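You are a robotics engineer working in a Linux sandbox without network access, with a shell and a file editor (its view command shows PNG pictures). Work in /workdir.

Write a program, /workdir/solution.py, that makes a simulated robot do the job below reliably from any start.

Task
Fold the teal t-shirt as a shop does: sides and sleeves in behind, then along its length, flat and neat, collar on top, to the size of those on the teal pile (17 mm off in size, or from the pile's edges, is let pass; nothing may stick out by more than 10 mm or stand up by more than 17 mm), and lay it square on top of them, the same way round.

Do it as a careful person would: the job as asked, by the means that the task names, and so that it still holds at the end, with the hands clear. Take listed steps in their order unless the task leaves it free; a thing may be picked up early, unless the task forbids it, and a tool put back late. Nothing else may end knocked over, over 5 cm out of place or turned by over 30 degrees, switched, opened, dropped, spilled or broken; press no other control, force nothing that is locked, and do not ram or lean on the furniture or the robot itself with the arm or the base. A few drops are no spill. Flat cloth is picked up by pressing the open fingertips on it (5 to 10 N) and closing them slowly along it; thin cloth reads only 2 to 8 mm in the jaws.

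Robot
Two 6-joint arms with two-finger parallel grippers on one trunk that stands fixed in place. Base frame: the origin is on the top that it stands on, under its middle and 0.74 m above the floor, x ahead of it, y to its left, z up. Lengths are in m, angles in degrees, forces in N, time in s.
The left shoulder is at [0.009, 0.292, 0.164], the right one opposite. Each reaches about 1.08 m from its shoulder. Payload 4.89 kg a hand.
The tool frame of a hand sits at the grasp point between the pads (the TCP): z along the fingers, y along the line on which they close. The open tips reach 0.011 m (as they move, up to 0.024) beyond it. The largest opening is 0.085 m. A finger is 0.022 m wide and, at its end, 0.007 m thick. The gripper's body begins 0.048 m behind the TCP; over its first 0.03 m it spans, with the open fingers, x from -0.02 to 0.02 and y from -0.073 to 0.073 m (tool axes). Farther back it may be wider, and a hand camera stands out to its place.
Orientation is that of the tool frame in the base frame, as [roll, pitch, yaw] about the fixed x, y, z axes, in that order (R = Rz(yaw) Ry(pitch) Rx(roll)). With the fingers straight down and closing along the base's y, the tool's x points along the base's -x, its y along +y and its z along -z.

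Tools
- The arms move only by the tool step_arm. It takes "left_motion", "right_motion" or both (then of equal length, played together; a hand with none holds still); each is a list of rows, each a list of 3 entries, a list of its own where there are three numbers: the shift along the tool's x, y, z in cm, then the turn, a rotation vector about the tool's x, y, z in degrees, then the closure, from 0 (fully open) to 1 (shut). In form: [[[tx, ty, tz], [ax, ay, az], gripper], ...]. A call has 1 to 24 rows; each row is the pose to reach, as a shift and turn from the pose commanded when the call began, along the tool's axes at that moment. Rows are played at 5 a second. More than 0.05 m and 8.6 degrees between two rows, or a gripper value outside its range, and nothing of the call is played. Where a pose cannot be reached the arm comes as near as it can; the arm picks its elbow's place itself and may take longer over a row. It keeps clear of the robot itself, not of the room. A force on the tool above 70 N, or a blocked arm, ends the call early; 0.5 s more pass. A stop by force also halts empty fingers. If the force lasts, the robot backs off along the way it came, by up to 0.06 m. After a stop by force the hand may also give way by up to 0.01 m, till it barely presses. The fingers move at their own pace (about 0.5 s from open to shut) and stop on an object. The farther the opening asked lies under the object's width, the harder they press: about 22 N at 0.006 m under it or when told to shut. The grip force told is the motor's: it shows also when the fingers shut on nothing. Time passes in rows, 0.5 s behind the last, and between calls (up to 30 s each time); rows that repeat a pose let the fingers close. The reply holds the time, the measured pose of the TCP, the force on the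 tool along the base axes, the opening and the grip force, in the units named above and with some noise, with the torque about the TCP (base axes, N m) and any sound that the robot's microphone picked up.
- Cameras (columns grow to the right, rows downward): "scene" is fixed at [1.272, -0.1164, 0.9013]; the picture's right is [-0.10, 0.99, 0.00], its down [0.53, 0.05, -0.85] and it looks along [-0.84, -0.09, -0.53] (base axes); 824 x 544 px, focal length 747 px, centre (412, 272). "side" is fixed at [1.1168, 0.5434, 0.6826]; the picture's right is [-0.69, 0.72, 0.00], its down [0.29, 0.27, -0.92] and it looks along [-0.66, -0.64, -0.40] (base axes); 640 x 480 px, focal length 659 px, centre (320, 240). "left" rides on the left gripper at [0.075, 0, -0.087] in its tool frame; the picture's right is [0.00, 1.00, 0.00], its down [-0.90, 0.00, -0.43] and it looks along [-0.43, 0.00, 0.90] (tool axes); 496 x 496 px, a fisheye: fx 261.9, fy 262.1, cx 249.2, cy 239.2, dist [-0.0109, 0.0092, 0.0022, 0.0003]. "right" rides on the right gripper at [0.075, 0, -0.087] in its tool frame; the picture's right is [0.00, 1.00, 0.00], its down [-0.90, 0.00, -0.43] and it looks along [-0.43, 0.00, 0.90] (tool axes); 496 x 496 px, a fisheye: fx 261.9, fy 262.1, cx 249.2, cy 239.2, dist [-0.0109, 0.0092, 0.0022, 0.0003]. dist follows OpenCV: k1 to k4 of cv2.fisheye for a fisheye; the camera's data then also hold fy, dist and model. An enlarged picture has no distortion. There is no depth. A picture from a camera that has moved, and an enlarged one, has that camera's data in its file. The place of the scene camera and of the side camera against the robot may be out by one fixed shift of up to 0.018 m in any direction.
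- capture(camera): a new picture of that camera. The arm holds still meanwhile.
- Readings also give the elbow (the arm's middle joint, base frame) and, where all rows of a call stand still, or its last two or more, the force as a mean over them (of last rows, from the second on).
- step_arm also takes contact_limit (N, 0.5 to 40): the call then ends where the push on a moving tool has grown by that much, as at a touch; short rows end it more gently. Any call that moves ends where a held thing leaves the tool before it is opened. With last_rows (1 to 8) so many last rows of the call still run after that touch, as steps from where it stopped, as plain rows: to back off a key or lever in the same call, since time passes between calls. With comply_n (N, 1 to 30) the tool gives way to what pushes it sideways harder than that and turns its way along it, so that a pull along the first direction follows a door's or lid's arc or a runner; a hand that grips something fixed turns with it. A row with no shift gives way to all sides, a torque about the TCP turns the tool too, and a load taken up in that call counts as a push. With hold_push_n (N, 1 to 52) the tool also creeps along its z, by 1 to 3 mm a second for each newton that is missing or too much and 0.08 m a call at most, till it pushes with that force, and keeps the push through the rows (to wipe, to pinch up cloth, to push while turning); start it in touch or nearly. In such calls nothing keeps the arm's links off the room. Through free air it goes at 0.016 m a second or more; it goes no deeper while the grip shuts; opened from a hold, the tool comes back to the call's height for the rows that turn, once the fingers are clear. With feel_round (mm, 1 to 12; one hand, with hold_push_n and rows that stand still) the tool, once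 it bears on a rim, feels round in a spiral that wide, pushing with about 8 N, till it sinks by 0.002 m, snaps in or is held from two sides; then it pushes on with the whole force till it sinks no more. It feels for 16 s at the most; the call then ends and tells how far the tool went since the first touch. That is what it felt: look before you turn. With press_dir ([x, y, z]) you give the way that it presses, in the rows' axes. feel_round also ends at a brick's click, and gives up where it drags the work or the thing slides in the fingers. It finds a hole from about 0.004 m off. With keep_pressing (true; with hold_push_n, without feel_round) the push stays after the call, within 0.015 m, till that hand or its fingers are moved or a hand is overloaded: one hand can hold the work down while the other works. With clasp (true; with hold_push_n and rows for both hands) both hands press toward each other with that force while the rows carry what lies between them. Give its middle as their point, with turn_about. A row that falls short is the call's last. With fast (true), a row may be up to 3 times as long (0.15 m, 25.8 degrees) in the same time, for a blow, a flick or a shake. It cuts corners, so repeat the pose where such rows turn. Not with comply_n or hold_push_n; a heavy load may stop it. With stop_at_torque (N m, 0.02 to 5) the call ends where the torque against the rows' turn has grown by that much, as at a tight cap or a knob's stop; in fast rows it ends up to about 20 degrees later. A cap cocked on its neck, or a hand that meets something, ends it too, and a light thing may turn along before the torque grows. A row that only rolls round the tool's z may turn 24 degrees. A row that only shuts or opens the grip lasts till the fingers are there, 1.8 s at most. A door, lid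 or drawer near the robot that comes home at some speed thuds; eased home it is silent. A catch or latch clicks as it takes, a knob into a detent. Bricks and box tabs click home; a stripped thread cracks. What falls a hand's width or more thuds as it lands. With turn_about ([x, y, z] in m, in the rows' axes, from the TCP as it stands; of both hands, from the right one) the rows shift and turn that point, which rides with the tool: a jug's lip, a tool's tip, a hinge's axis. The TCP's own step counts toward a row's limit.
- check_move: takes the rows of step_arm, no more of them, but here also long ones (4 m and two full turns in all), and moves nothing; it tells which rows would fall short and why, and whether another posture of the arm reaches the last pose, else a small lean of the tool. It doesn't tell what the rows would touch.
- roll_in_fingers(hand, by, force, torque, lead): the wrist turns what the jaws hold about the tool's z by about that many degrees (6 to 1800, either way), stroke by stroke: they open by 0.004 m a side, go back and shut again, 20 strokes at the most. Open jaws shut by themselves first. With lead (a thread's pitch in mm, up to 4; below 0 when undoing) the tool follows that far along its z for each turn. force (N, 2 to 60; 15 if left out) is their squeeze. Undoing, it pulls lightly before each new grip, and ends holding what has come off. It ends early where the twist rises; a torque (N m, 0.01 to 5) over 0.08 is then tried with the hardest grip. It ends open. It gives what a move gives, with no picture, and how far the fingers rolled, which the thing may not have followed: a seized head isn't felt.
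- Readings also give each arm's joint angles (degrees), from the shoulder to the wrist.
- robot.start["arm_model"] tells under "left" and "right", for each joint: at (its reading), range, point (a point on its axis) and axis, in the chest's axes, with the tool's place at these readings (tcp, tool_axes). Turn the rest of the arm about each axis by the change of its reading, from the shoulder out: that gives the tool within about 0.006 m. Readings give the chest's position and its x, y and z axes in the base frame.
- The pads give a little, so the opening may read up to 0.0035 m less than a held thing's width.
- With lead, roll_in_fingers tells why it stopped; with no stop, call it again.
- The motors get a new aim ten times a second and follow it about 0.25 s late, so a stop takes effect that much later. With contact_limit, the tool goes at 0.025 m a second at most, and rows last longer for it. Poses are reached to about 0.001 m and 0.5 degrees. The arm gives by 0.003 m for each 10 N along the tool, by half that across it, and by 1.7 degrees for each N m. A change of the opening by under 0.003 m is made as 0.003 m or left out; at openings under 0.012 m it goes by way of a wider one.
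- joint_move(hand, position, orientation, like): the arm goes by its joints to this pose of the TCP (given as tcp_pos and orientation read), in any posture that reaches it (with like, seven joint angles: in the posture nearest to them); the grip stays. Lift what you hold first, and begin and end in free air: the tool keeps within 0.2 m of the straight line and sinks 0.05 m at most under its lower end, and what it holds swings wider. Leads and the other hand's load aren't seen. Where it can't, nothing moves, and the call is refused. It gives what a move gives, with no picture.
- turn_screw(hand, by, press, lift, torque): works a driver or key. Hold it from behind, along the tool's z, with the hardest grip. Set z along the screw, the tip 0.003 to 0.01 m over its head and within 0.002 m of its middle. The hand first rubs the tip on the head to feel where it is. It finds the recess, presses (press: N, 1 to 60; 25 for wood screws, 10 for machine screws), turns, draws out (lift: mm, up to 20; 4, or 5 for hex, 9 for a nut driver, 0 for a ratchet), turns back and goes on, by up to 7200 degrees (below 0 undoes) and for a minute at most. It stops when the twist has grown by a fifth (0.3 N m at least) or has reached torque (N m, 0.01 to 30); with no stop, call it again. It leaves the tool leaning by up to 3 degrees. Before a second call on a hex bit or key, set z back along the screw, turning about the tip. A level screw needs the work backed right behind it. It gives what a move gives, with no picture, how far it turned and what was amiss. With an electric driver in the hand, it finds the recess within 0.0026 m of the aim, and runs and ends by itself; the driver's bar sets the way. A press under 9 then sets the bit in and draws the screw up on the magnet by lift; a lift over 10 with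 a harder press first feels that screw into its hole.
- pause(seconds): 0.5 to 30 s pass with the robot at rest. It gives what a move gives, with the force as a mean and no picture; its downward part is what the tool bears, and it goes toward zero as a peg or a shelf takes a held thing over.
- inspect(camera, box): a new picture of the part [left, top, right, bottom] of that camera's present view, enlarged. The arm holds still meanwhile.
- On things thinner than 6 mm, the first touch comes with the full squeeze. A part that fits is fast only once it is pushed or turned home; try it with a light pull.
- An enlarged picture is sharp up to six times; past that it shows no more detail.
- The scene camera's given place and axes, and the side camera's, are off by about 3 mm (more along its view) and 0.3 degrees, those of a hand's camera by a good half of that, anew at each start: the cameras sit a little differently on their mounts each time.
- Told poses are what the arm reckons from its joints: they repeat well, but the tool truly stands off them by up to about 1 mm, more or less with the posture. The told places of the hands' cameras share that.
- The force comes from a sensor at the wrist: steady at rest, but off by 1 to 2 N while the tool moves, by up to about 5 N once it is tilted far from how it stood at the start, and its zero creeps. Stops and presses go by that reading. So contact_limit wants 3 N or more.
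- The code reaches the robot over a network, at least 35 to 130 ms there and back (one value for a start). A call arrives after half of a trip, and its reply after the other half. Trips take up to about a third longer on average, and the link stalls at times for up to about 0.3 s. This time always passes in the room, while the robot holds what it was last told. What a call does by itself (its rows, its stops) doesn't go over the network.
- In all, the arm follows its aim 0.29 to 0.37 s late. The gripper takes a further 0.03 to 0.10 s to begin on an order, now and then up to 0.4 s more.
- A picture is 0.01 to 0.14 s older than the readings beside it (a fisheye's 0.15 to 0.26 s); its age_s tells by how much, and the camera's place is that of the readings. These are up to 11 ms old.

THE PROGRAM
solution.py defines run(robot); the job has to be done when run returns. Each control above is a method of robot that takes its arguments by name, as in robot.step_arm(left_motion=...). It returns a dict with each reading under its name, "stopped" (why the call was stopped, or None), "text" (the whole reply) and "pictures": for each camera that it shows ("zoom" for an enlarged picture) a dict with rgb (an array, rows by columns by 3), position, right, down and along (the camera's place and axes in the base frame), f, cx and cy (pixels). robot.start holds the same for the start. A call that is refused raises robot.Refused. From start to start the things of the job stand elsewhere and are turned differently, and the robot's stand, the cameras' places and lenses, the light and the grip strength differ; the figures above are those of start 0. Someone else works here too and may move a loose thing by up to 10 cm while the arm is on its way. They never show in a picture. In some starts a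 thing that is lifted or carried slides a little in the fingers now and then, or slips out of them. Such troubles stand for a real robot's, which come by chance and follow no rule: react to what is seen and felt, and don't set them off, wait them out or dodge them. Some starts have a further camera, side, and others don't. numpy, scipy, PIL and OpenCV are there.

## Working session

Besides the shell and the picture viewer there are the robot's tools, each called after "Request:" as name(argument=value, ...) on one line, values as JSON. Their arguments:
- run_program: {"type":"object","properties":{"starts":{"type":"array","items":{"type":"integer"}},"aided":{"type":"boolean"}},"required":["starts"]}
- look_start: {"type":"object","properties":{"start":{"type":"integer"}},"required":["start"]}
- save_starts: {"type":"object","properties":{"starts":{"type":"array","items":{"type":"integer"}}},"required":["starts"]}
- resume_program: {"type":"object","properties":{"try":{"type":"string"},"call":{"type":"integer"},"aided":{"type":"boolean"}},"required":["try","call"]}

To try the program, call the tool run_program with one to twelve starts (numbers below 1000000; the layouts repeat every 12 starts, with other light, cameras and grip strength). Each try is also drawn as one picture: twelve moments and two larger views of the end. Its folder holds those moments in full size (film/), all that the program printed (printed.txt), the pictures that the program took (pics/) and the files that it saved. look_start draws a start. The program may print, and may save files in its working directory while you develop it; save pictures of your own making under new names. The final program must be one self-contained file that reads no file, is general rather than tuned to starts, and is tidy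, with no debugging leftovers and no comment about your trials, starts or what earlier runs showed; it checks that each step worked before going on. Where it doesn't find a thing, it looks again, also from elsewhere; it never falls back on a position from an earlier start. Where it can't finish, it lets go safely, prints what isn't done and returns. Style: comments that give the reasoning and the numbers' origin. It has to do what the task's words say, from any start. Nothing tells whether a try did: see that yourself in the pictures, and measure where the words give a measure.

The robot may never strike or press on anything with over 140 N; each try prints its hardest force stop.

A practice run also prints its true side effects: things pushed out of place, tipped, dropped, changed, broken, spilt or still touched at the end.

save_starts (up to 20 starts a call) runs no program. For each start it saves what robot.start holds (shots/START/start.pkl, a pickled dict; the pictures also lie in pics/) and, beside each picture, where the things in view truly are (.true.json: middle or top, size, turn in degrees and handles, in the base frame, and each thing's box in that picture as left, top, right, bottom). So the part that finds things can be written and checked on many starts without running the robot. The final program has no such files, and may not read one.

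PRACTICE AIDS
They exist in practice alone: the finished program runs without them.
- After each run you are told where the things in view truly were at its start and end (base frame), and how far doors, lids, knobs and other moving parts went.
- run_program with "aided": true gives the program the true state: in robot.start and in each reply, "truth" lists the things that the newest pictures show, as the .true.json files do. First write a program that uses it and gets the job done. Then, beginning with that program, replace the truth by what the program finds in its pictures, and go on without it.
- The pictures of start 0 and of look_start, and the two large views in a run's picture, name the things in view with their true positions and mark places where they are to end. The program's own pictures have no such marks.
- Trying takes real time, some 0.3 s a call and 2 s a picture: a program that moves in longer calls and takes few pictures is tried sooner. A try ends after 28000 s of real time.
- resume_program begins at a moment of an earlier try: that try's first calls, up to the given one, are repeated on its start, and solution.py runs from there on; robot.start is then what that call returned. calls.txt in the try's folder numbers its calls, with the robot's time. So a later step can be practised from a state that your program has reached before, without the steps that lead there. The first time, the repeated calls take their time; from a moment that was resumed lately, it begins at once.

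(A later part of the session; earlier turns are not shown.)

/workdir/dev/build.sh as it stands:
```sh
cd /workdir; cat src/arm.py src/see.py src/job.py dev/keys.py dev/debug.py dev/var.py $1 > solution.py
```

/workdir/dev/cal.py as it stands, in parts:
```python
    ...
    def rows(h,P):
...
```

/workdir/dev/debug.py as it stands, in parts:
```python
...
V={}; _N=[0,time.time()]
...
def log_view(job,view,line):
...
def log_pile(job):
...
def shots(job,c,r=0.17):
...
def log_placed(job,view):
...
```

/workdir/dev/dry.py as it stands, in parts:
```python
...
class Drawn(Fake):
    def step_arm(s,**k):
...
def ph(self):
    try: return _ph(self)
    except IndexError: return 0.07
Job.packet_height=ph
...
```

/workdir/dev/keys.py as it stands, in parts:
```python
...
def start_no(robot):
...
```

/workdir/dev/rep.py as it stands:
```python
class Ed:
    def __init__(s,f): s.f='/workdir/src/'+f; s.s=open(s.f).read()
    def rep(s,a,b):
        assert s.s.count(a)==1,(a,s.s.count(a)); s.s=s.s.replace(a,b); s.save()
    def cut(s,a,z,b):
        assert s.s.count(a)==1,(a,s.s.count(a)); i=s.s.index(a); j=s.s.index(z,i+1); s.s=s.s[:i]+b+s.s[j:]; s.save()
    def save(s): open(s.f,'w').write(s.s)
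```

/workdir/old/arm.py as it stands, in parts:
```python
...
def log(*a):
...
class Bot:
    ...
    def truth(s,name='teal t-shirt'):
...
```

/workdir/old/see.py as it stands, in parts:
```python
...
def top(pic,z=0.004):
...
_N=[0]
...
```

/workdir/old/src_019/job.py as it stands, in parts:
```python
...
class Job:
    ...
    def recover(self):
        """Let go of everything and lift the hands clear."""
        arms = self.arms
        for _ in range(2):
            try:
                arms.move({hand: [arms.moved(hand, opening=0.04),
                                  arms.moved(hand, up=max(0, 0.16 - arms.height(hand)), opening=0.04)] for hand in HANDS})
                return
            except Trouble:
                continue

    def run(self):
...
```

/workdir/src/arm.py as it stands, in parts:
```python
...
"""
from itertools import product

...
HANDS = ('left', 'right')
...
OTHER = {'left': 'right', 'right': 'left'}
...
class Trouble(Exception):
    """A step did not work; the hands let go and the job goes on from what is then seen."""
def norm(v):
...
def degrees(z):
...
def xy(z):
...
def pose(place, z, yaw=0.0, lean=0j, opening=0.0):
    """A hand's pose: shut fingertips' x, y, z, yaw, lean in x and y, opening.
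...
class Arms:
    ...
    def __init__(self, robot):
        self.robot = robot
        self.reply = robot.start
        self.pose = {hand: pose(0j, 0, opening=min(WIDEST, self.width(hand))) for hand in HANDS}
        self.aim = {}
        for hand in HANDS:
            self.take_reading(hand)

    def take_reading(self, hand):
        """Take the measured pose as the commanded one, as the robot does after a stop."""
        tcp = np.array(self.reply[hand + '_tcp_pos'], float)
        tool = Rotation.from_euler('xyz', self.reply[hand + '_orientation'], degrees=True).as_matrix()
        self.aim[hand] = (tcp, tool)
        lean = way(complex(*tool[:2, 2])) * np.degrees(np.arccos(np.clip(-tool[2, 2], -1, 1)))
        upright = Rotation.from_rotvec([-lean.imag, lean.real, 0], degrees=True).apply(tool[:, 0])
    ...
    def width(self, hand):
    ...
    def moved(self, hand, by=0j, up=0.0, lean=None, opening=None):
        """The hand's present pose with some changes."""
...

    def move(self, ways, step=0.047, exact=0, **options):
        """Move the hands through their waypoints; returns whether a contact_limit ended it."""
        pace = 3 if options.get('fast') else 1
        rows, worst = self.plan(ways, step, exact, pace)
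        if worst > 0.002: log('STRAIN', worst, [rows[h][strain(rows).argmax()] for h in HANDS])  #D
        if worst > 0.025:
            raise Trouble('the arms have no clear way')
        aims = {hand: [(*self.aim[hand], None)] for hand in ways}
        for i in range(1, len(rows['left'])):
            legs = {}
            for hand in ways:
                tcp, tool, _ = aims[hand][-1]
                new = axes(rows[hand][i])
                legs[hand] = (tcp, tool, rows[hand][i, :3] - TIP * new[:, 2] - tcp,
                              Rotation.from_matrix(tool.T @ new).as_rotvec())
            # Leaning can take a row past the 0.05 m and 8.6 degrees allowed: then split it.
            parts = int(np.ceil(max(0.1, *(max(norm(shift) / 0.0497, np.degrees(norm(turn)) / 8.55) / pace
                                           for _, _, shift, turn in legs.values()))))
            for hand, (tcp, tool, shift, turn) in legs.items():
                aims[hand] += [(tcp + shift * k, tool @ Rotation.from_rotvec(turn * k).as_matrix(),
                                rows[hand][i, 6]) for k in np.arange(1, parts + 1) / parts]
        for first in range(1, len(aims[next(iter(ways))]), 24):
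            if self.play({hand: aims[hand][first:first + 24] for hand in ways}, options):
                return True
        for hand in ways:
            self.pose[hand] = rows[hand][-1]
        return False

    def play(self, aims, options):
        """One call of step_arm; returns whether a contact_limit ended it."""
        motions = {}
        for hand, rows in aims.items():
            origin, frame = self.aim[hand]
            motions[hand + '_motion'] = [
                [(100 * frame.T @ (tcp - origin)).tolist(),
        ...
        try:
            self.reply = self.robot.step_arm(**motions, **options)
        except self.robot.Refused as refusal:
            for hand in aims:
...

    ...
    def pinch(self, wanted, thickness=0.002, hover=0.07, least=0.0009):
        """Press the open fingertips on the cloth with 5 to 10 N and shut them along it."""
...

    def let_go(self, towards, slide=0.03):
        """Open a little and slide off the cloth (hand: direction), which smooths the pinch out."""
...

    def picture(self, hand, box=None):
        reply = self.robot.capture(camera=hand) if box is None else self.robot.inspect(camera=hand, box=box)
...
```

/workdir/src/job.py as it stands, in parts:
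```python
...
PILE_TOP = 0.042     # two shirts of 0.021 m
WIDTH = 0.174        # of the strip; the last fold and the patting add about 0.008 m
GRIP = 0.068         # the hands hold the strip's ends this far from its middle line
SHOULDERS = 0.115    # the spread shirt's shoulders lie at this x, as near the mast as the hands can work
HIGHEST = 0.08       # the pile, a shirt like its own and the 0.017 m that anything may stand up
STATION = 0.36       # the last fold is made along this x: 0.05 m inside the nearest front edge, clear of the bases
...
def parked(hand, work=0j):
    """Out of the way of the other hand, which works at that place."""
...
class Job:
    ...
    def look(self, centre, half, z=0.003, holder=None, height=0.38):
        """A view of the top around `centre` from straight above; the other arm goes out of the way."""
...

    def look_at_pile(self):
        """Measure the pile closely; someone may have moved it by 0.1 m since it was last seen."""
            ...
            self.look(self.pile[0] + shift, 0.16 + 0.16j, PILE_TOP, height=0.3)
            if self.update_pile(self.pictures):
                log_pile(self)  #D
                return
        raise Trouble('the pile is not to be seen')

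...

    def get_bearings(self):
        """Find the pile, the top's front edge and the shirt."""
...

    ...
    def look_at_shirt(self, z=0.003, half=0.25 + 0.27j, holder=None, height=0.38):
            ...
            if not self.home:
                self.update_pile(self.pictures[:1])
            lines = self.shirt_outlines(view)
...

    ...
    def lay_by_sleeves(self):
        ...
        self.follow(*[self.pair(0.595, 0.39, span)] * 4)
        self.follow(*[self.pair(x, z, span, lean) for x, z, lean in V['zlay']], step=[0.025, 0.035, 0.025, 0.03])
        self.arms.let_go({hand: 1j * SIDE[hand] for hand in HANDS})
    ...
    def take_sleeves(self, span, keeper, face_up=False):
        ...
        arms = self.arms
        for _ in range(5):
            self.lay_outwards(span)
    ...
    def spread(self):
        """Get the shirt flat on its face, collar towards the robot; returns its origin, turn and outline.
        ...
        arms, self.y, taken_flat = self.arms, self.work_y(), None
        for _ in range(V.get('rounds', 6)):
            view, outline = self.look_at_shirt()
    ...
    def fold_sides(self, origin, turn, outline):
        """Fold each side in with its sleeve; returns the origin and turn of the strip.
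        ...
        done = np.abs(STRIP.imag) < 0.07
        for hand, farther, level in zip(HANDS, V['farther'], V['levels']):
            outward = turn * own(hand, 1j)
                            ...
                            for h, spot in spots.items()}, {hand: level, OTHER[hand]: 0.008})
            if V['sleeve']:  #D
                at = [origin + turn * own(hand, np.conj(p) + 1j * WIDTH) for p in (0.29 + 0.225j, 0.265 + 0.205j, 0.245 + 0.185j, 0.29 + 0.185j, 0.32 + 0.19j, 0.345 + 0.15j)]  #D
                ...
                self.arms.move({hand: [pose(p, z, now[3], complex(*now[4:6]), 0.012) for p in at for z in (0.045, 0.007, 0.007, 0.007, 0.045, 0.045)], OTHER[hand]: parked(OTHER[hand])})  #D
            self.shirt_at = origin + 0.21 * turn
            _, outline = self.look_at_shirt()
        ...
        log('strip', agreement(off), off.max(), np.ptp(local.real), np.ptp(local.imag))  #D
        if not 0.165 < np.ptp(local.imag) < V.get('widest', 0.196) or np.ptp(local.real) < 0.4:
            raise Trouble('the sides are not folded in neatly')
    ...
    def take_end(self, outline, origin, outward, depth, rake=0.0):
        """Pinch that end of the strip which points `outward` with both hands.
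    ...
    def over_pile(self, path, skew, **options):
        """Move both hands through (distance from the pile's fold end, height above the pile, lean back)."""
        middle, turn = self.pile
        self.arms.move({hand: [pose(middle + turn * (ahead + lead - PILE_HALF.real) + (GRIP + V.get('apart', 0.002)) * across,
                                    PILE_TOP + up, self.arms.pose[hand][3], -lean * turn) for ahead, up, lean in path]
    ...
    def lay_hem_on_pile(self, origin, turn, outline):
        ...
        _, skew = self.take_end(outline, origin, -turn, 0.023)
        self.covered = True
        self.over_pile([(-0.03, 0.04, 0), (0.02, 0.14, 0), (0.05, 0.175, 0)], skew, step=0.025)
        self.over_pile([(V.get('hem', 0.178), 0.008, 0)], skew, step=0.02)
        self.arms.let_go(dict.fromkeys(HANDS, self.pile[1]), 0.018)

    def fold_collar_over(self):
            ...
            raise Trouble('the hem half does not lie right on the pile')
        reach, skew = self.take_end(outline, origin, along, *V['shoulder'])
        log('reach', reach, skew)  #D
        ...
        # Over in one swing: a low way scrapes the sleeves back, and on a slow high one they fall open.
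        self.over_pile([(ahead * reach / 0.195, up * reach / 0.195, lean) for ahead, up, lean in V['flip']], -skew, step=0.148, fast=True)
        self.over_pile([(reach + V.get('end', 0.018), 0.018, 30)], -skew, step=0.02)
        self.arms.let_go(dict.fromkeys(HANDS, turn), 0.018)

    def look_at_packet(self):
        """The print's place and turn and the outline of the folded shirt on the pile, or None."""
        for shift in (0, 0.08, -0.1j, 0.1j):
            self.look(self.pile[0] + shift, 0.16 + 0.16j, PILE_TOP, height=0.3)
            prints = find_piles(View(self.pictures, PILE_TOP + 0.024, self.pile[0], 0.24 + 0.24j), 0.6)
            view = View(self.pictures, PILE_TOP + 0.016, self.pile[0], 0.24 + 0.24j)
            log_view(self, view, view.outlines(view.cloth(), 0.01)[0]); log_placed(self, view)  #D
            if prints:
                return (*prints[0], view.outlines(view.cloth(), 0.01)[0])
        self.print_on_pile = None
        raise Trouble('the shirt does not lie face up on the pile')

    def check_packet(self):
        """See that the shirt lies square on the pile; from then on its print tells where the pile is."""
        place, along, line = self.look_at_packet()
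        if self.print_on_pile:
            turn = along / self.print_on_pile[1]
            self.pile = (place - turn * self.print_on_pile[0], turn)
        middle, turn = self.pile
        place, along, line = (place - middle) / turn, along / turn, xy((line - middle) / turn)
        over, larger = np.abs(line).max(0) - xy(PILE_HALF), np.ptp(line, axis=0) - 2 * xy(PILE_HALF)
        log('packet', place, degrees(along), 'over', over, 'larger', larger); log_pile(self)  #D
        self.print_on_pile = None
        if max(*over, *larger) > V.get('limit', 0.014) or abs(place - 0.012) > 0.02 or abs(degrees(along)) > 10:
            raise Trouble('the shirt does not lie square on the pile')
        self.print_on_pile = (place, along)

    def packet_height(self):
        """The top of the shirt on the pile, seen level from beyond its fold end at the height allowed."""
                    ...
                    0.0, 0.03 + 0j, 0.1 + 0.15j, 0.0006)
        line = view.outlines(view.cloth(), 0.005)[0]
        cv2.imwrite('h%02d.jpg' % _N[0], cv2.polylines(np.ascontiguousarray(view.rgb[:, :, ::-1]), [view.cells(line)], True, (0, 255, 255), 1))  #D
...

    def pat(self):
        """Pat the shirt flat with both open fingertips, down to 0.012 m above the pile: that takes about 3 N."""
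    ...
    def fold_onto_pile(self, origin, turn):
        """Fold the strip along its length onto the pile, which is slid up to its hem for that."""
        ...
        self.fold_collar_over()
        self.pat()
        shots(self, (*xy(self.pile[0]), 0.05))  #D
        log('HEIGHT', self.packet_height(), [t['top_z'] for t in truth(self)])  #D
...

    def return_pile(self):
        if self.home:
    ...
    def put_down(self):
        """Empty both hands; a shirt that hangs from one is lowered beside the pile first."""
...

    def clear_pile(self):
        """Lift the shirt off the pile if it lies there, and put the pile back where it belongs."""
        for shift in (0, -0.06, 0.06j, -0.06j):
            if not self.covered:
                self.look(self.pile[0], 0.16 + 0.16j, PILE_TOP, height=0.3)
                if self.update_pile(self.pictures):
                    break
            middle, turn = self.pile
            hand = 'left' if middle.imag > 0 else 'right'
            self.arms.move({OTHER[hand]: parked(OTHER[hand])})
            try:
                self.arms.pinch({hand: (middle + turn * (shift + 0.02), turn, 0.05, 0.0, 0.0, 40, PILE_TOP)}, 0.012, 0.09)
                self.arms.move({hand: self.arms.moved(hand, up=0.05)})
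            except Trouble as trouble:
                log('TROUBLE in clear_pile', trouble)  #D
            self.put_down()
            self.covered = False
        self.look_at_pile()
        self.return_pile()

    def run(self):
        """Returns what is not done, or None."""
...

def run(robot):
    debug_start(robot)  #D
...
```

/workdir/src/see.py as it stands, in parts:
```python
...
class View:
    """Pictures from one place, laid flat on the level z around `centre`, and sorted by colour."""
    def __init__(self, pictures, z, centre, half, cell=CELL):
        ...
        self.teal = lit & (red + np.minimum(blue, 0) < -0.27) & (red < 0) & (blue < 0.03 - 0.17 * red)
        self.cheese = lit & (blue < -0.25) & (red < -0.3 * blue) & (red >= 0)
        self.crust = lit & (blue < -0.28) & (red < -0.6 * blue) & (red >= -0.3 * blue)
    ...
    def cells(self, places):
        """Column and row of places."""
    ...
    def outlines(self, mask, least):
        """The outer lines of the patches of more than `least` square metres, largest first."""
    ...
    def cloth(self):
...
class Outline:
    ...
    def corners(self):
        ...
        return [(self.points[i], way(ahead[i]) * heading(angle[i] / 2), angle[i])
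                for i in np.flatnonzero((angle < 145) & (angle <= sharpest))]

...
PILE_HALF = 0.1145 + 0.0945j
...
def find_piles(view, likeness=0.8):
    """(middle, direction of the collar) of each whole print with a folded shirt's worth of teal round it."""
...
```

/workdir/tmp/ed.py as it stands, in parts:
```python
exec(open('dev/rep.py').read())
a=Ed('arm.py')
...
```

View /workdir/tmp/a.png

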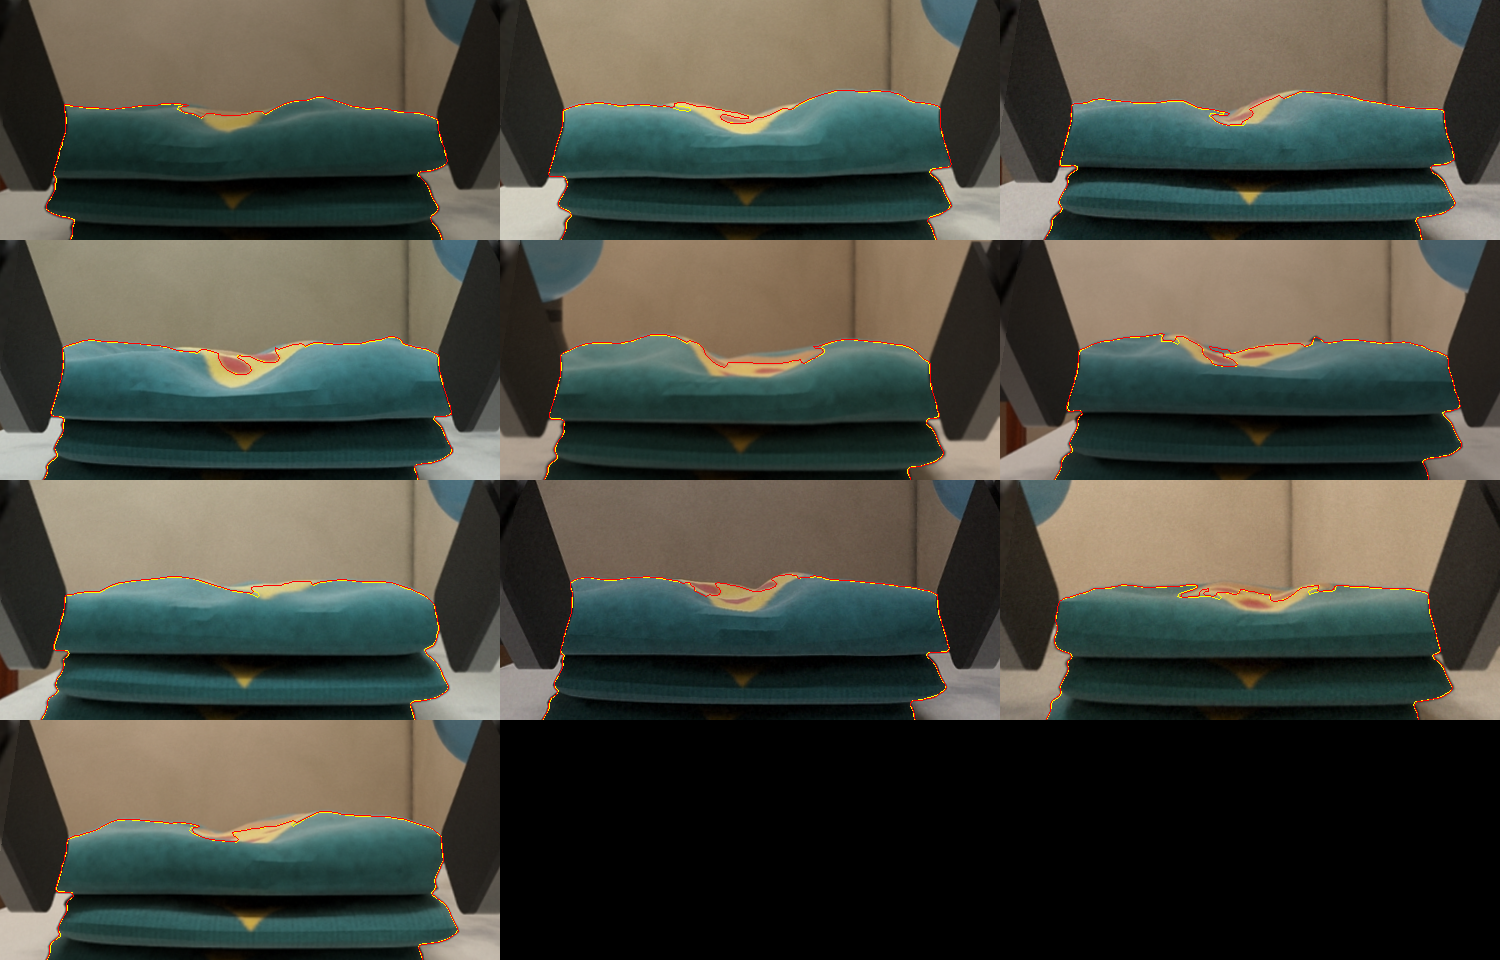

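```bash
cd /workdir && cat > tmp/ed1.py <<'EOF'
exec(open('dev/rep.py').read())
s=Ed('see.py')
s.rep("(angle < 145)","(angle < 150)")
s.rep("""        self.cheese = lit""","""        self.pale_teal = lit & (red < -0.12) & (blue < 0.06 - 0.17 * red)       # as it shines when seen level
        self.cheese = lit""")
a=Ed('arm.py')
a.rep("""                self.take_reading(hand)
            if not (stopped and 'contact_limit' in options):
                raise Trouble(stopped or 'a hand fell short of its aim')
        return bool(stopped)
""","""                self.take_reading(hand)
            if 'held thing' not in (stopped or '') or any(self.pose[hand][6] == 0 for hand in aims):
                raise Trouble(stopped or 'a hand fell short of its aim')
            # Open fingers that rest on cloth can count as holding it: go on from the nearest row.
            nearest = np.argmin(sum(np.array([norm(tcp - self.aim[hand][0]) + 0.2 * norm((tool - self.aim[hand][1]).ravel())
                                              for tcp, tool, _ in rows]) for hand, rows in aims.items()))
            self.play({hand: rows[nearest:] for hand, rows in aims.items()}, fast)
""")
a.rep('''    def play(self, aims, options):
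        """One call of step_arm; returns whether a contact_limit ended it."""''','''    def play(self, aims, fast):
        """One call of step_arm through the aims (hand: rows of TCP, axes, opening)."""''')
a.rep("step_arm(**motions, **options)","step_arm(**motions, **({'fast': True} if fast else {}))")
a.rep('''    def move(self, ways, step=0.047, exact=0, **options):
        """Move the hands through their waypoints; returns whether a contact_limit ended it."""
        pace = 3 if options.get('fast') else 1''','''    def move(self, ways, step=0.047, exact=0, fast=False):
        """Move the hands through their waypoints (hand: one pose or several)."""
        pace = 3 if fast else 1''')
a.rep("""            if self.play({hand: aims[hand][first:first + 24] for hand in ways}, options):
                return True
        for hand in ways:
            self.pose[hand] = rows[hand][-1]
        return False
""","""            self.play({hand: aims[hand][first:first + 24] for hand in ways}, fast)
        for hand in ways:
            self.pose[hand] = rows[hand][-1]
""")
a.cut("    def let_go(self","    def picture(",'''    def let_go(self, towards, slide=0.03, wider=0.0):
        """Open a little and slide off the cloth (hand: direction), which smooths the pinch out.

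        A bunch of many layers swells as the jaws open and stays wedged in them, unless they open
        `wider`; the hand shifts so that only the outer finger makes that room.
        """
        self.move({hand: [self.moved(hand, (by + wider / 2) * toward, up, opening=self.width(hand) + 0.018 + wider)
                          for by, up in ((0, 0), (slide, 0), (slide + 0.01, 0.06))]
                   for hand, toward in towards.items()}, step=[0.02, 0.02, 0.035])

''')
j=Ed('job.py')
j.rep("WIDTH = 0.174        # of the strip; the last fold and the patting add about 0.008 m","WIDTH = 0.182        # of the strip; the last fold and the patting add about 0.005 m")
j.rep("V['zlay']","(\n            (0.57, 0.325, -10), (0.335, 0.165, -25), (0.365, 0.125, -25), (0.405, 0.011, -25))")
j.rep("range(V.get('rounds', 6))","range(5)")
j.rep("zip(HANDS, V['farther'], V['levels'])","zip(HANDS, (0.004, 0.018), (0.012, 0.018))")
j.cut("            if V['sleeve']:  #D","            self.shirt_at = origin + 0.21","")
j.rep("if not 0.165 < np.ptp(local.imag) < V.get('widest', 0.196) or","inject('sides')  #D\n        if not 0.175 < np.ptp(local.imag) < 0.2 or")
j.rep("(GRIP + V.get('apart', 0.002))","(GRIP + 0.002)")
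j.rep("V.get('hem', 0.178)","0.178")
j.rep("self.arms.let_go(dict.fromkeys(HANDS, self.pile[1]), 0.018)","self.arms.let_go(dict.fromkeys(HANDS, self.pile[1]), 0.018, 0.018)")
j.rep("self.arms.let_go(dict.fromkeys(HANDS, turn), 0.018)","self.arms.let_go(dict.fromkeys(HANDS, turn), 0.018, 0.018)")
j.rep("*V['shoulder']","0.029, 6")
j.rep("""        self.over_pile([(ahead * reach / 0.195, up * reach / 0.195, lean) for ahead, up, lean in V['flip']], -skew, step=0.148, fast=True)
""","""        swing = ((-0.26, 0.74, 0), (0.44, 0.82, 15), (0.97, 0.36, 30), (1.05, 0.18, 30), (1.05, 0.18, 30))
        self.over_pile([(ahead * reach, up * reach, lean) for ahead, up, lean in swing], -skew, step=0.148, fast=True)
""")
j.rep("V.get('end', 0.018)","0.014")
j.rep("        reach, skew = self.take_end(outline, origin, along,","        inject('hem')  #D\n        reach, skew = self.take_end(outline, origin, along,")
j.rep("        self.covered = True\n","        inject('held')  #D\n        self.covered = True\n")
j.cut("    def look_at_pile(self):","    def get_bearings",'''    def pile_search(self):
        """Look where the pile should be, then around: someone may have moved it by 0.1 m, or a slide
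        may have ended on the way home. Yields the place each time there are new pictures of it.
        """
        middle = self.pile[0]
        on_the_way = np.linspace(middle, self.home[0], 4)[1:] if self.home else []
        for place in (middle, middle + 0.08, middle - 0.1j, middle + 0.1j, *on_the_way):
            self.look(place, 0.16 + 0.16j, PILE_TOP, height=0.3)
            yield place

    def look_at_pile(self):
        """Measure the pile closely, by the print of whichever shirt is on top."""
        if self.print_on_pile:
            self.check_packet(TOLERANCE - 0.001)
        elif not any(self.update_pile(self.pictures, place) for place in self.pile_search()):
            raise Trouble('the pile is not to be seen')
        log_pile(self)  #D

    def update_pile(self, pictures, near):
        """Take the pile's place from these pictures; returns whether they show it."""
        seen = find_piles(View(pictures, PILE_TOP - 0.003, near, 0.24 + 0.24j))
        seen = [pile for pile in seen if abs(pile[0] - near) < 0.14]
        if seen:
            self.pile = min(seen, key=lambda pile: abs(pile[0] - near))
        return bool(seen)

''')
j.rep("self.update_pile(self.pictures[:1])","self.update_pile(self.pictures[:1], self.pile[0])")
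j.rep("""                if self.update_pile(self.pictures):
                    break
            middle, turn""","""                if self.update_pile(self.pictures, self.pile[0]):
                    break
            middle, turn""")
j.cut("    def look_at_packet(self):","    def packet_height",'''    def look_at_packet(self):
        """The print's place and turn, and the outline, of the folded shirt on the pile."""
        for place in self.pile_search():
            prints = find_piles(View(self.pictures, PILE_TOP + 0.024, place, 0.24 + 0.24j), 0.6)
            view = View(self.pictures, PILE_TOP + 0.016, place, 0.24 + 0.24j)       # its edges bulge at half height
            if view.outlines(view.cloth(), 0.01): log_view(self, view, view.outlines(view.cloth(), 0.01)[0]); log_placed(self, view)  #D
            if prints:
                return (*prints[0], view.outlines(view.cloth(), 0.01)[0])
        raise Trouble('the shirt does not lie face up on the pile')

    def check_packet(self, limit):
        """See that the shirt lies square on the pile; from then on its print tells where the pile is."""
        known, self.print_on_pile = self.print_on_pile, None
        place, along, line = self.look_at_packet()
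        if known:
            self.pile = (place - along / known[1] * known[0], along / known[1])
        middle, turn = self.pile
        place, along, line = (place - middle) / turn, along / turn, xy((line - middle) / turn)
        over = np.array([line.max(0), -line.min(0)]) - xy(PILE_HALF)
        log('packet', place, degrees(along), 'over', over, 'larger', over.sum(0)); log_pile(self)  #D
        inject('recheck' if known else 'packet')  #D
        # This shirt's print lies 0.015 m nearer the collar than those of the pile.
        if max(*np.abs(over).ravel(), *np.abs(over.sum(0))) > limit or abs(place - 0.015) > 0.022 or abs(degrees(along)) > 10:
            raise Trouble('the shirt does not lie square on the pile')
        self.print_on_pile = (place, along)

''')
j.rep("HIGHEST = 0.08       # the pile, a shirt like its own and the 0.017 m that anything may stand up","TOLERANCE = 0.017    # in size, from the pile's edges and in height\nHIGHEST = PILE_TOP + 0.021 + TOLERANCE")
j.cut("        line = view.outlines(view.cloth(), 0.005)[0]","    def pat(",'''        lines = view.outlines(view.pale_teal, 0.005)
        if not lines:
            raise Trouble('the pile is not to be seen')
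        cv2.imwrite('h%02d.jpg' % _N[0], cv2.polylines(np.ascontiguousarray(view.rgb[:, :, ::-1]), [view.cells(lines[0])], True, (0, 255, 255), 1))  #D
        log('HEIGHT', lines[0].real.max(), [t['top_z'] for t in truth(self)])  #D
        return lines[0].real.max()

''')
j.cut("        self.pat()\n","    def return_pile",'''        for _ in range(2):
            self.pat()
            shots(self, (*xy(self.pile[0]), 0.05))  #D
            if self.packet_height() < HIGHEST - 0.002:      # what the cameras may be off by
                return self.check_packet(TOLERANCE - 0.003)
        raise Trouble('the shirt does not lie flat on the pile')

''')
j.cut("    def run(self):","def run(robot)",'''    def attempt(self, after_trouble):
        if after_trouble:
            self.put_down()
        if self.shirt_at is None:
            self.get_bearings()
        if not self.print_on_pile:
            if after_trouble:
                self.clear_pile()
            self.fold_onto_pile(*self.fold_sides(*self.spread()))
        elif after_trouble:
            self.look_at_pile()
        self.return_pile()

    def run(self):
        """Returns what went wrong last if the job is not done, else None."""
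        problem = None
        for _ in range(12):
            try:
                self.attempt(problem is not None)
                shots(self, (*xy(self.pile[0]), 0.05))  #D
                return None
            except Trouble as trouble:
                problem = trouble
                log('TROUBLE', trouble, self.arms.reply['clock'])  #D
                if self.covered: shots(self, (*xy(self.pile[0]), 0.05), 0.22)  #D
                if self.arms.reply['clock'] > V['until']: break  #D
                if self.arms.reply['clock'] > 2400:       # a whole attempt takes about 400 s
                    break
        with suppress(Trouble):
            self.put_down()
            if self.home and not self.print_on_pile:
                self.clear_pile()
        return problem


''')
a.rep("from itertools import product","from contextlib import suppress\nfrom itertools import product")
EOF
python3 tmp/ed1.py && cat > dev/var.py <<'EOF'
def variants(robot):
    try: n=start_no(robot)
    except Exception: n=-1
    return dict(n=n,until=900,fail={24:'packet',25:'hem',26:'recheck',27:'sides',28:'packet',29:'hem',30:'packet',31:'recheck',32:'held',33:'packet'}.get(n))
def inject(name):
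    if V.get('fail')==name: V['fail']=None; raise Trouble('INJECTED '+name)
EOF
sh dev/build.sh && grep -n "V\[\|V\.get" src/*.py; python3 dev/dry.py 0 1 2 3 4 5 6 7 8 9 10 11 2>&1 | cut -c1-200 | grep -v slid
```

```text
src/job.py:689:                if self.arms.reply['clock'] > V['until']: break  #D
The shirt is not folded and laid on the pile: the shirt is not to be seen.
== 0 sim 337 cpu 7.9
TROUBLE the pile is not to be seen 212.0
TROUBLE the shirt is not to be seen 253.6
TROUBLE the shirt is not to be seen 261.8
TROUBLE the shirt is not to be seen 270.0
TROUBLE the shirt is not to be seen 278.2
TROUBLE the shirt is not to be seen 286.4
TROUBLE the shirt is not to be seen 294.6
TROUBLE the shirt is not to be seen 302.8
TROUBLE the shirt is not to be seen 311.0
TROUBLE the shirt is not to be seen 319.2
TROUBLE the shirt is not to be seen 327.4
TROUBLE the shirt is not to be seen 335.6
The shirt is not folded and laid on the pile: the shirt is not to be seen.
== 1 sim 335 cpu 7.4
TROUBLE the pile is not to be seen 211.0
TROUBLE the shirt is not to be seen 252.4
TROUBLE the shirt is not to be seen 260.6
TROUBLE the shirt is not to be seen 268.8
TROUBLE the shirt is not to be seen 277.0
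TROUBLE the shirt is not to be seen 285.2
TROUBLE the shirt is not to be seen 293.4
TROUBLE the shirt is not to be seen 301.6
TROUBLE the shirt is not to be seen 309.8
TROUBLE the shirt is not to be seen 318.0
TROUBLE the shirt is not to be seen 326.2
TROUBLE the shirt is not to be seen 334.4
The shirt is not folded and laid on the pile: the shirt is not to be seen.
== 2 sim 330 cpu 7.7
TROUBLE the pile is not to be seen 209.8
TROUBLE the shirt is not to be seen 251.4
TROUBLE the shirt is not to be seen 259.2
TROUBLE the shirt is not to be seen 267.0
TROUBLE the shirt is not to be seen 274.8
TROUBLE the shirt is not to be seen 282.6
TROUBLE the shirt is not to be seen 290.4
TROUBLE the shirt is not to be seen 298.2
TROUBLE the shirt is not to be seen 306.0
TROUBLE the shirt is not to be seen 313.8
TROUBLE the shirt is not to be seen 321.6
TROUBLE the shirt is not to be seen 329.4
The shirt is not folded and laid on the pile: the shirt is not to be seen.
== 3 sim 332 cpu 7.8
TROUBLE the pile is not to be seen 209.8
TROUBLE the shirt is not to be seen 251.2
TROUBLE the shirt is not to be seen 259.2
TROUBLE the shirt is not to be seen 267.2
TROUBLE the shirt is not to be seen 275.2
TROUBLE the shirt is not to be seen 283.2
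TROUBLE the shirt is not to be seen 291.2
TROUBLE the shirt is not to be seen 299.2
TROUBLE the shirt is not to be seen 307.2
TROUBLE the shirt is not to be seen 315.2
TROUBLE the shirt is not to be seen 323.2
TROUBLE the shirt is not to be seen 331.2
The shirt is not folded and laid on the pile: the shirt is not to be seen.
== 4 sim 340 cpu 7.3
TROUBLE the pile is not to be seen 210.0
TROUBLE the shirt is not to be seen 253.4
TROUBLE the shirt is not to be seen 262.0
TROUBLE the shirt is not to be seen 270.6
TROUBLE the shirt is not to be seen 279.2
TROUBLE the shirt is not to be seen 287.8
TROUBLE the shirt is not to be seen 296.4
TROUBLE the shirt is not to be seen 305.0
TROUBLE the shirt is not to be seen 313.6
TROUBLE the shirt is not to be seen 322.2
TROUBLE the shirt is not to be seen 330.8
TROUBLE the shirt is not to be seen 339.4
The shirt is not folded and laid on the pile: the shirt is not to be seen.
== 5 sim 339 cpu 6.9
TROUBLE the pile is not to be seen 211.2
TROUBLE the shirt is not to be seen 254.0
TROUBLE the shirt is not to be seen 262.4
TROUBLE the shirt is not to be seen 270.8
TROUBLE the shirt is not to be seen 279.2
TROUBLE the shirt is not to be seen 287.6
TROUBLE the shirt is not to be seen 296.0
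TROUBLE the shirt is not to be seen 304.4
TROUBLE the shirt is not to be seen 312.8
TROUBLE the shirt is not to be seen 321.2
TROUBLE the shirt is not to be seen 329.6
TROUBLE the shirt is not to be seen 338.0
The shirt is not folded and laid on the pile: the shirt is not to be seen.
== 6 sim 341 cpu 8.1
TROUBLE the pile is not to be seen 216.2
TROUBLE the shirt is not to be seen 257.8
TROUBLE the shirt is not to be seen 266.0
TROUBLE the shirt is not to be seen 274.2
TROUBLE the shirt is not to be seen 282.4
TROUBLE the shirt is not to be seen 290.6
TROUBLE the shirt is not to be seen 298.8
TROUBLE the shirt is not to be seen 307.0
TROUBLE the shirt is not to be seen 315.2
TROUBLE the shirt is not to be seen 323.4
TROUBLE the shirt is not to be seen 331.6
TROUBLE the shirt is not to be seen 339.8
The shirt is not folded and laid on the pile: the shirt is not to be seen.
== 7 sim 344 cpu 6.9
TROUBLE the pile is not to be seen 209.8
TROUBLE the shirt is not to be seen 254.6
TROUBLE the shirt is not to be seen 263.4
TROUBLE the shirt is not to be seen 272.2
TROUBLE the shirt is not to be seen 281.0
TROUBLE the shirt is not to be seen 289.8
TROUBLE the shirt is not to be seen 298.6
TROUBLE the shirt is not to be seen 307.4
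TROUBLE the shirt is not to be seen 316.2
TROUBLE the shirt is not to be seen 325.0
TROUBLE the shirt is not to be seen 333.8
TROUBLE the shirt is not to be seen 342.6
The shirt is not folded and laid on the pile: the shirt is not to be seen.
== 8 sim 336 cpu 5.5
TROUBLE the pile is not to be seen 212.2
TROUBLE the shirt is not to be seen 254.8
TROUBLE the shirt is not to be seen 262.8
TROUBLE the shirt is not to be seen 270.8
TROUBLE the shirt is not to be seen 278.8
TROUBLE the shirt is not to be seen 286.8
TROUBLE the shirt is not to be seen 294.8
TROUBLE the shirt is not to be seen 302.8
TROUBLE the shirt is not to be seen 310.8
TROUBLE the shirt is not to be seen 318.8
TROUBLE the shirt is not to be seen 326.8
TROUBLE the shirt is not to be seen 334.8
The shirt is not folded and laid on the pile: the shirt is not to be seen.
== 9 sim 345 cpu 8.9
TROUBLE the pile is not to be seen 213.0
TROUBLE the shirt is not to be seen 255.6
TROUBLE the shirt is not to be seen 264.4
TROUBLE the shirt is not to be seen 273.2
TROUBLE the shirt is not to be seen 282.0
TROUBLE the shirt is not to be seen 290.8
TROUBLE the shirt is not to be seen 299.6
TROUBLE the shirt is not to be seen 308.4
TROUBLE the shirt is not to be seen 317.2
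TROUBLE the shirt is not to be seen 326.0
TROUBLE the shirt is not to be seen 334.8
TROUBLE the shirt is not to be seen 343.6
The shirt is not folded and laid on the pile: the shirt is not to be seen.
== 10 sim 340 cpu 7.4
TROUBLE the pile is not to be seen 215.4
TROUBLE the shirt is not to be seen 257.2
TROUBLE the shirt is not to be seen 265.4
TROUBLE the shirt is not to be seen 273.6
TROUBLE the shirt is not to be seen 281.8
TROUBLE the shirt is not to be seen 290.0
TROUBLE the shirt is not to be seen 298.2
TROUBLE the shirt is not to be seen 306.4
TROUBLE the shirt is not to be seen 314.6
TROUBLE the shirt is not to be seen 322.8
TROUBLE the shirt is not to be seen 331.0
TROUBLE the shirt is not to be seen 339.2
The shirt is not folded and laid on the pile: the shirt is not to be seen.
== 11 sim 335 cpu 5.8
TROUBLE the pile is not to be seen 211.2
TROUBLE the shirt is not to be seen 253.8
TROUBLE the shirt is not to be seen 261.8
TROUBLE the shirt is not to be seen 269.8
TROUBLE the shirt is not to be seen 277.8
TROUBLE the shirt is not to be seen 285.8
TROUBLE the shirt is not to be seen 293.8
TROUBLE the shirt is not to be seen 301.8
TROUBLE the shirt is not to be seen 309.8
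TROUBLE the shirt is not to be seen 317.8
TROUBLE the shirt is not to be seen 325.8
TROUBLE the shirt is not to be seen 333.8
```

```bash
cd /workdir && cat > tmp/ed1.py <<'EOF'
exec(open('dev/rep.py').read())
j=Ed('job.py')
j.cut("    def clear_pile(self):","    def attempt(",'''    def clear_pile(self):
        """Lift the shirt off the pile if it lies there, and put the pile back where it belongs."""
        for spot in (0.02, -0.04, 0.02 + 0.06j, 0.02 - 0.06j):
            if not self.covered:
                self.look(self.pile[0], 0.16 + 0.16j, PILE_TOP, height=0.3)
                if self.update_pile(self.pictures, self.pile[0]):
                    break
            middle, turn = self.pile
            hand = 'left' if middle.imag > 0 else 'right'
            self.arms.move({OTHER[hand]: parked(OTHER[hand])})
            with suppress(Trouble):
                self.arms.pinch({hand: (middle + turn * spot, turn, 0.05, 0.0, 0.0, 40, PILE_TOP)}, 0.012, 0.09)
                self.arms.move({hand: self.arms.moved(hand, up=0.05)})
                self.covered = False
            self.put_down()
        self.covered = False
        self.look_at_pile()
        self.return_pile()

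''')
j.rep("""        if not lines:
            raise Trouble('the shirt is not to be seen')""","""        if not lines:
            self.covered = True         # only the pile was left out of the search
            raise Trouble('the shirt is not to be seen')""")
EOF
python3 tmp/ed1.py && sed -i 's/except IndexError: return 0.07/except Trouble: return 0.07/' dev/dry.py && sh dev/build.sh && python3 dev/dry.py 0 1 2 3 4 5 6 7 8 9 10 11 2>&1 | cut -c1-200 | grep -v slid
```

```text
== 0 sim 226 cpu 2.5
== 1 sim 225 cpu 2.5
== 2 sim 224 cpu 3.6
== 3 sim 224 cpu 2.8
== 4 sim 226 cpu 2.7
== 5 sim 227 cpu 3.0
== 6 sim 231 cpu 2.7
== 7 sim 226 cpu 3.9
== 8 sim 228 cpu 4.5
== 9 sim 228 cpu 3.7
== 10 sim 230 cpu 3.0
== 11 sim 227 cpu 2.4
```

Request:
run_program(starts=[24,25,26,27,28,29,30,31,32,33,34,35], aided=true)

```text
start 24: the program ran to its end; ended at 1377 s after 907 calls; force stops 0; side effects: shirt pile was pushed out of place; picture: runs/035_start24/film.png
truly, at the start (base frame, m): teal t-shirt middle [0.191, -0.082, 0.032], its own corners (two of the hem, then the upper outer ends) [[0.268, -0.042, 0.002], [0.2, -0.083, 0.002], [0.115, -0.002, 0.001], [0.268, -0.136, 0.001]], the middle of its top edge [0.097, -0.083, 0.002], 21% lying open; folded teal t-shirt middle [0.38, -0.281, 0.031], turned 90.0 degrees; folded teal t-shirt middle [0.37, -0.284, 0.01], turned 87.0 degrees
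truly, at the end (base frame, m): teal t-shirt middle [0.333, 0.238, 0.036], its own corners (two of the hem, then the upper outer ends) [[0.382, 0.252, 0.001], [0.302, 0.261, 0.001], [0.351, 0.223, 0.042], [0.324, 0.219, 0.053]], the middle of its top edge [0.329, 0.235, 0.035], 18% lying open; folded teal t-shirt middle [0.379, -0.173, 0.031], turned -176.0 degrees; folded teal t-shirt middle [0.386, -0.191, 0.01], turned -177.0 degrees
The shirt is not folded and laid on the pile: INJECTED packet.

start 25: the program ran to its end; ended at 788 s after 450 calls; force stops 0; side effects: none; picture: runs/035_start25/film.png
truly, at the start (base frame, m): teal t-shirt middle [0.229, -0.058, 0.032], its own corners (two of the hem, then the upper outer ends) [[0.301, -0.009, 0.002], [0.238, -0.058, 0.002], [0.144, 0.012, 0.001], [0.312, -0.102, 0.001]], the middle of its top edge [0.136, -0.07, 0.002], 20% lying open; folded teal t-shirt middle [0.381, -0.301, 0.031], turned 95.0 degrees; folded teal t-shirt middle [0.369, -0.308, 0.01], turned 92.0 degrees
truly, at the end (base frame, m): teal t-shirt middle [0.372, -0.349, 0.053], its own corners (two of the hem, then the upper outer ends) [[0.294, -0.369, 0.05], [0.308, -0.329, 0.048], [0.314, -0.368, 0.052], [0.362, -0.33, 0.057]], the middle of its top edge [0.254, -0.333, 0.032], 28% lying open; folded teal t-shirt middle [0.373, -0.347, 0.031], turned 82.0 degrees; folded teal t-shirt middle [0.367, -0.331, 0.01], turned 82.0 degrees

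start 26: the program ran to its end; ended at 1031 s after 590 calls; force stops 0; side effects: none; picture: runs/035_start26/film.png
truly, at the start (base frame, m): teal t-shirt middle [0.245, -0.008, 0.032], its own corners (two of the hem, then the upper outer ends) [[0.332, -0.01, 0.002], [0.253, -0.013, 0.002], [0.217, 0.098, 0.001], [0.287, -0.092, 0.001]], the middle of its top edge [0.163, 0.037, 0.002], 21% lying open; folded teal t-shirt middle [0.304, -0.369, 0.031], turned 90.0 degrees
truly, at the end (base frame, m): teal t-shirt middle [0.307, -0.368, 0.053], its own corners (two of the hem, then the upper outer ends) [[0.235, -0.393, 0.053], [0.24, -0.34, 0.051], [0.262, -0.422, 0.055], [0.287, -0.35, 0.059]], the middle of its top edge [0.182, -0.356, 0.033], 28% lying open; folded teal t-shirt middle [0.303, -0.365, 0.031], turned 84.0 degrees; folded teal t-shirt middle [0.294, -0.36, 0.01], turned 82.0 degrees

start 27: the program ran to its end; ended at 578 s after 318 calls; force stops 0; side effects: none; picture: runs/035_start27/film.png
truly, at the start (base frame, m): teal t-shirt middle [0.238, -0.172, 0.032], its own corners (two of the hem, then the upper outer ends) [[0.325, -0.182, 0.002], [0.245, -0.178, 0.002], [0.221, -0.063, 0.001], [0.272, -0.259, 0.001]], the middle of its top edge [0.16, -0.119, 0.002], 21% lying open; folded teal t-shirt middle [0.363, -0.465, 0.031], turned 88.0 degrees; folded teal t-shirt middle [0.353, -0.466, 0.01], turned 85.0 degrees
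truly, at the end (base frame, m): teal t-shirt middle [0.374, -0.467, 0.053], its own corners (two of the hem, then the upper outer ends) [[0.31, -0.485, 0.056], [0.303, -0.436, 0.054], [0.347, -0.484, 0.047], [0.36, -0.438, 0.056]], the middle of its top edge [0.248, -0.462, 0.044], 29% lying open; folded teal t-shirt middle [0.362, -0.463, 0.031], turned 88.0 degrees; folded teal t-shirt middle [0.352, -0.464, 0.01], turned 85.0 degrees

start 28: the program ran to its end; ended at 940 s after 523 calls; force stops 0; side effects: none; picture: runs/035_start28/film.png
truly, at the start (base frame, m): teal t-shirt middle [0.284, 0.384, 0.032], its own corners (two of the hem, then the upper outer ends) [[0.202, 0.357, 0.002], [0.276, 0.386, 0.002], [0.346, 0.292, 0.001], [0.218, 0.449, 0.001]], the middle of its top edge [0.377, 0.368, 0.002], 20% lying open; folded teal t-shirt middle [0.252, 0.621, 0.031], turned -94.0 degrees; folded teal t-shirt middle [0.262, 0.62, 0.01], turned -96.0 degrees
truly, at the end (base frame, m): teal t-shirt middle [0.471, -0.046, 0.012], its own corners (two of the hem, then the upper outer ends) [[0.49, 0.206, 0.002], [0.374, 0.067, 0.002], [0.471, -0.145, 0.019], [0.322, -0.044, 0.001]], the middle of its top edge [0.523, -0.202, 0.002], 45% lying open
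The shirt is not folded and laid on the pile: no sleeve came to lie flat.

start 29: the program ran to its end; ended at 712 s after 408 calls; force stops 0; side effects: none; picture: runs/035_start29/film.png
truly, at the start (base frame, m): teal t-shirt middle [0.15, -0.22, 0.032], its own corners (two of the hem, then the upper outer ends) [[0.235, -0.235, 0.002], [0.156, -0.226, 0.002], [0.139, -0.11, 0.001], [0.178, -0.309, 0.001]], the middle of its top edge [0.075, -0.163, 0.002], 21% lying open; folded teal t-shirt middle [0.315, -0.534, 0.031], turned 83.0 degrees; folded teal t-shirt middle [0.305, -0.53, 0.01], turned 80.0 degrees
truly, at the end (base frame, m): teal t-shirt middle [0.325, -0.532, 0.053], its own corners (two of the hem, then the upper outer ends) [[0.239, -0.551, 0.049], [0.255, -0.479, 0.05], [0.32, -0.529, 0.048], [0.305, -0.46, 0.06]], the middle of its top edge [0.205, -0.517, 0.043], 30% lying open; folded teal t-shirt middle [0.315, -0.531, 0.031], turned 80.0 degrees; folded teal t-shirt middle [0.307, -0.529, 0.01], turned 77.0 degrees

start 30: the program ran to its end; ended at 1038 s after 585 calls; force stops 0; side effects: shirt pile was pushed out of place; shirt is still touched; picture: runs/035_start30/film.png
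truly, at the start (base frame, m): teal t-shirt middle [0.19, -0.072, 0.032], its own corners (two of the hem, then the upper outer ends) [[0.272, -0.044, 0.002], [0.198, -0.075, 0.001], [0.126, 0.018, 0.001], [0.257, -0.136, 0.001]], the middle of its top edge [0.097, -0.059, 0.002], 20% lying open
truly, at the end (base frame, m): teal t-shirt middle [0.309, 0.199, 0.18], its own corners (two of the hem, then the upper outer ends) [[0.35, 0.128, 0.008], [0.271, 0.139, 0.008], [0.37, 0.235, 0.277], [0.355, 0.266, 0.118]], the middle of its top edge [0.31, 0.217, 0.364], 12% lying open
The shirt is not folded and laid on the pile: stopped in row 4 (left hand): the held thing left the tool; the commanded pose is now the measured one.

start 31: the program ran to its end; ended at 1005 s after 581 calls; force stops 0; side effects: none; picture: runs/035_start31/film.png
truly, at the start (base frame, m): teal t-shirt middle [0.311, 0.309, 0.032], its own corners (two of the hem, then the upper outer ends) [[0.224, 0.303, 0.002], [0.303, 0.314, 0.002], [0.349, 0.206, 0.001], [0.261, 0.389, 0.001]], the middle of its top edge [0.397, 0.273, 0.002], 20% lying open; folded teal t-shirt middle [0.264, 0.654, 0.031], turned -84.0 degrees; folded teal t-shirt middle [0.276, 0.663, 0.01], turned -87.0 degrees
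truly, at the end (base frame, m): teal t-shirt middle [0.334, -0.232, 0.033], its own corners (two of the hem, then the upper outer ends) [[0.276, -0.118, 0.013], [0.327, -0.2, 0.083], [0.397, -0.294, 0.001], [0.33, -0.281, 0.002]], the middle of its top edge [0.311, -0.255, 0.001], 22% lying open; folded teal t-shirt middle [0.259, 0.652, 0.031], turned -88.0 degrees; folded teal t-shirt middle [0.241, 0.663, 0.01], turned -93.0 degrees
The shirt is not folded and laid on the pile: the hem half does not lie right on the pile.

start 32: the program ran to its end; ended at 961 s after 545 calls; force stops 0; side effects: none; picture: runs/035_start32/film.png
truly, at the start (base frame, m): teal t-shirt middle [0.225, -0.084, 0.032], its own corners (two of the hem, then the upper outer ends) [[0.309, -0.065, 0.002], [0.233, -0.087, 0.002], [0.172, 0.013, 0.001], [0.285, -0.155, 0.001]], the middle of its top edge [0.134, -0.059, 0.002], 21% lying open; folded teal t-shirt middle [0.377, -0.329, 0.031], turned 82.0 degrees; folded teal t-shirt middle [0.367, -0.325, 0.01], turned 80.0 degrees
truly, at the end (base frame, m): teal t-shirt middle [0.374, -0.356, 0.053], its own corners (two of the hem, then the upper outer ends) [[0.296, -0.386, 0.054], [0.303, -0.306, 0.048], [0.349, -0.341, 0.046], [0.355, -0.317, 0.059]], the middle of its top edge [0.254, -0.33, 0.039], 30% lying open; folded teal t-shirt middle [0.371, -0.354, 0.031], turned 77.0 degrees; folded teal t-shirt middle [0.365, -0.337, 0.01], turned 76.0 degrees

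start 33: the program ran to its end; ended at 1149 s after 640 calls; force stops 0; side effects: none; picture: runs/035_start33/film.png
truly, at the start (base frame, m): teal t-shirt middle [0.232, 0.043, 0.032], its own corners (two of the hem, then the upper outer ends) [[0.149, 0.018, 0.002], [0.223, 0.047, 0.002], [0.292, -0.049, 0.001], [0.166, 0.109, 0.001]], the middle of its top edge [0.324, 0.027, 0.002], 21% lying open
truly, at the end (base frame, m): teal t-shirt middle [0.323, -0.245, 0.038], its own corners (two of the hem, then the upper outer ends) [[0.287, -0.266, 0.001], [0.369, -0.244, 0.002], [0.327, -0.233, 0.037], [0.341, -0.224, 0.07]], the middle of its top edge [0.336, -0.202, 0.017], 18% lying open; folded teal t-shirt middle [0.211, 0.217, 0.031], turned -73.0 degrees; folded teal t-shirt middle [0.22, 0.228, 0.01], turned -76.0 degrees
The shirt is not folded and laid on the pile: the shirt does not lie square on the pile.

start 34: the program ran to its end; ended at 391 s after 221 calls; force stops 0; side effects: none; picture: runs/035_start34/film.png
truly, at the start (base frame, m): teal t-shirt middle [0.296, -0.044, 0.032], its own corners (two of the hem, then the upper outer ends) [[0.382, -0.032, 0.002], [0.304, -0.047, 0.002], [0.251, 0.057, 0.001], [0.35, -0.119, 0.001]], the middle of its top edge [0.207, -0.012, 0.002], 21% lying open; folded teal t-shirt middle [0.284, -0.27, 0.031], turned 107.0 degrees
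truly, at the end (base frame, m): teal t-shirt middle [0.29, -0.265, 0.054], its own corners (two of the hem, then the upper outer ends) [[0.225, -0.309, 0.051], [0.218, -0.257, 0.056], [0.232, -0.268, 0.047], [0.265, -0.251, 0.062]], the middle of its top edge [0.179, -0.311, 0.043], 29% lying open; folded teal t-shirt middle [0.28, -0.272, 0.031], turned 104.0 degrees; folded teal t-shirt middle [0.27, -0.285, 0.01], turned 102.0 degrees

start 35: the program ran to its end; ended at 756 s after 422 calls; force stops 1, the hardest at 70 N; side effects: none; picture: runs/035_start35/film.png
truly, at the start (base frame, m): teal t-shirt middle [0.242, -0.009, 0.032], its own corners (two of the hem, then the upper outer ends) [[0.327, -0.03, 0.002], [0.248, -0.016, 0.002], [0.238, 0.101, 0.001], [0.265, -0.1, 0.001]], the middle of its top edge [0.171, 0.052, 0.002], 20% lying open; folded teal t-shirt middle [0.38, -0.338, 0.031], turned 80.0 degrees; folded teal t-shirt middle [0.37, -0.336, 0.01], turned 77.0 degrees
truly, at the end (base frame, m): teal t-shirt middle [0.39, -0.355, 0.053], its own corners (two of the hem, then the upper outer ends) [[0.312, -0.377, 0.056], [0.33, -0.309, 0.051], [0.342, -0.349, 0.047], [0.4, -0.336, 0.058]], the middle of its top edge [0.264, -0.353, 0.042], 30% lying open; folded teal t-shirt middle [0.384, -0.354, 0.031], turned 81.0 degrees; folded teal t-shirt middle [0.375, -0.345, 0.01], turned 79.0 degrees
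```

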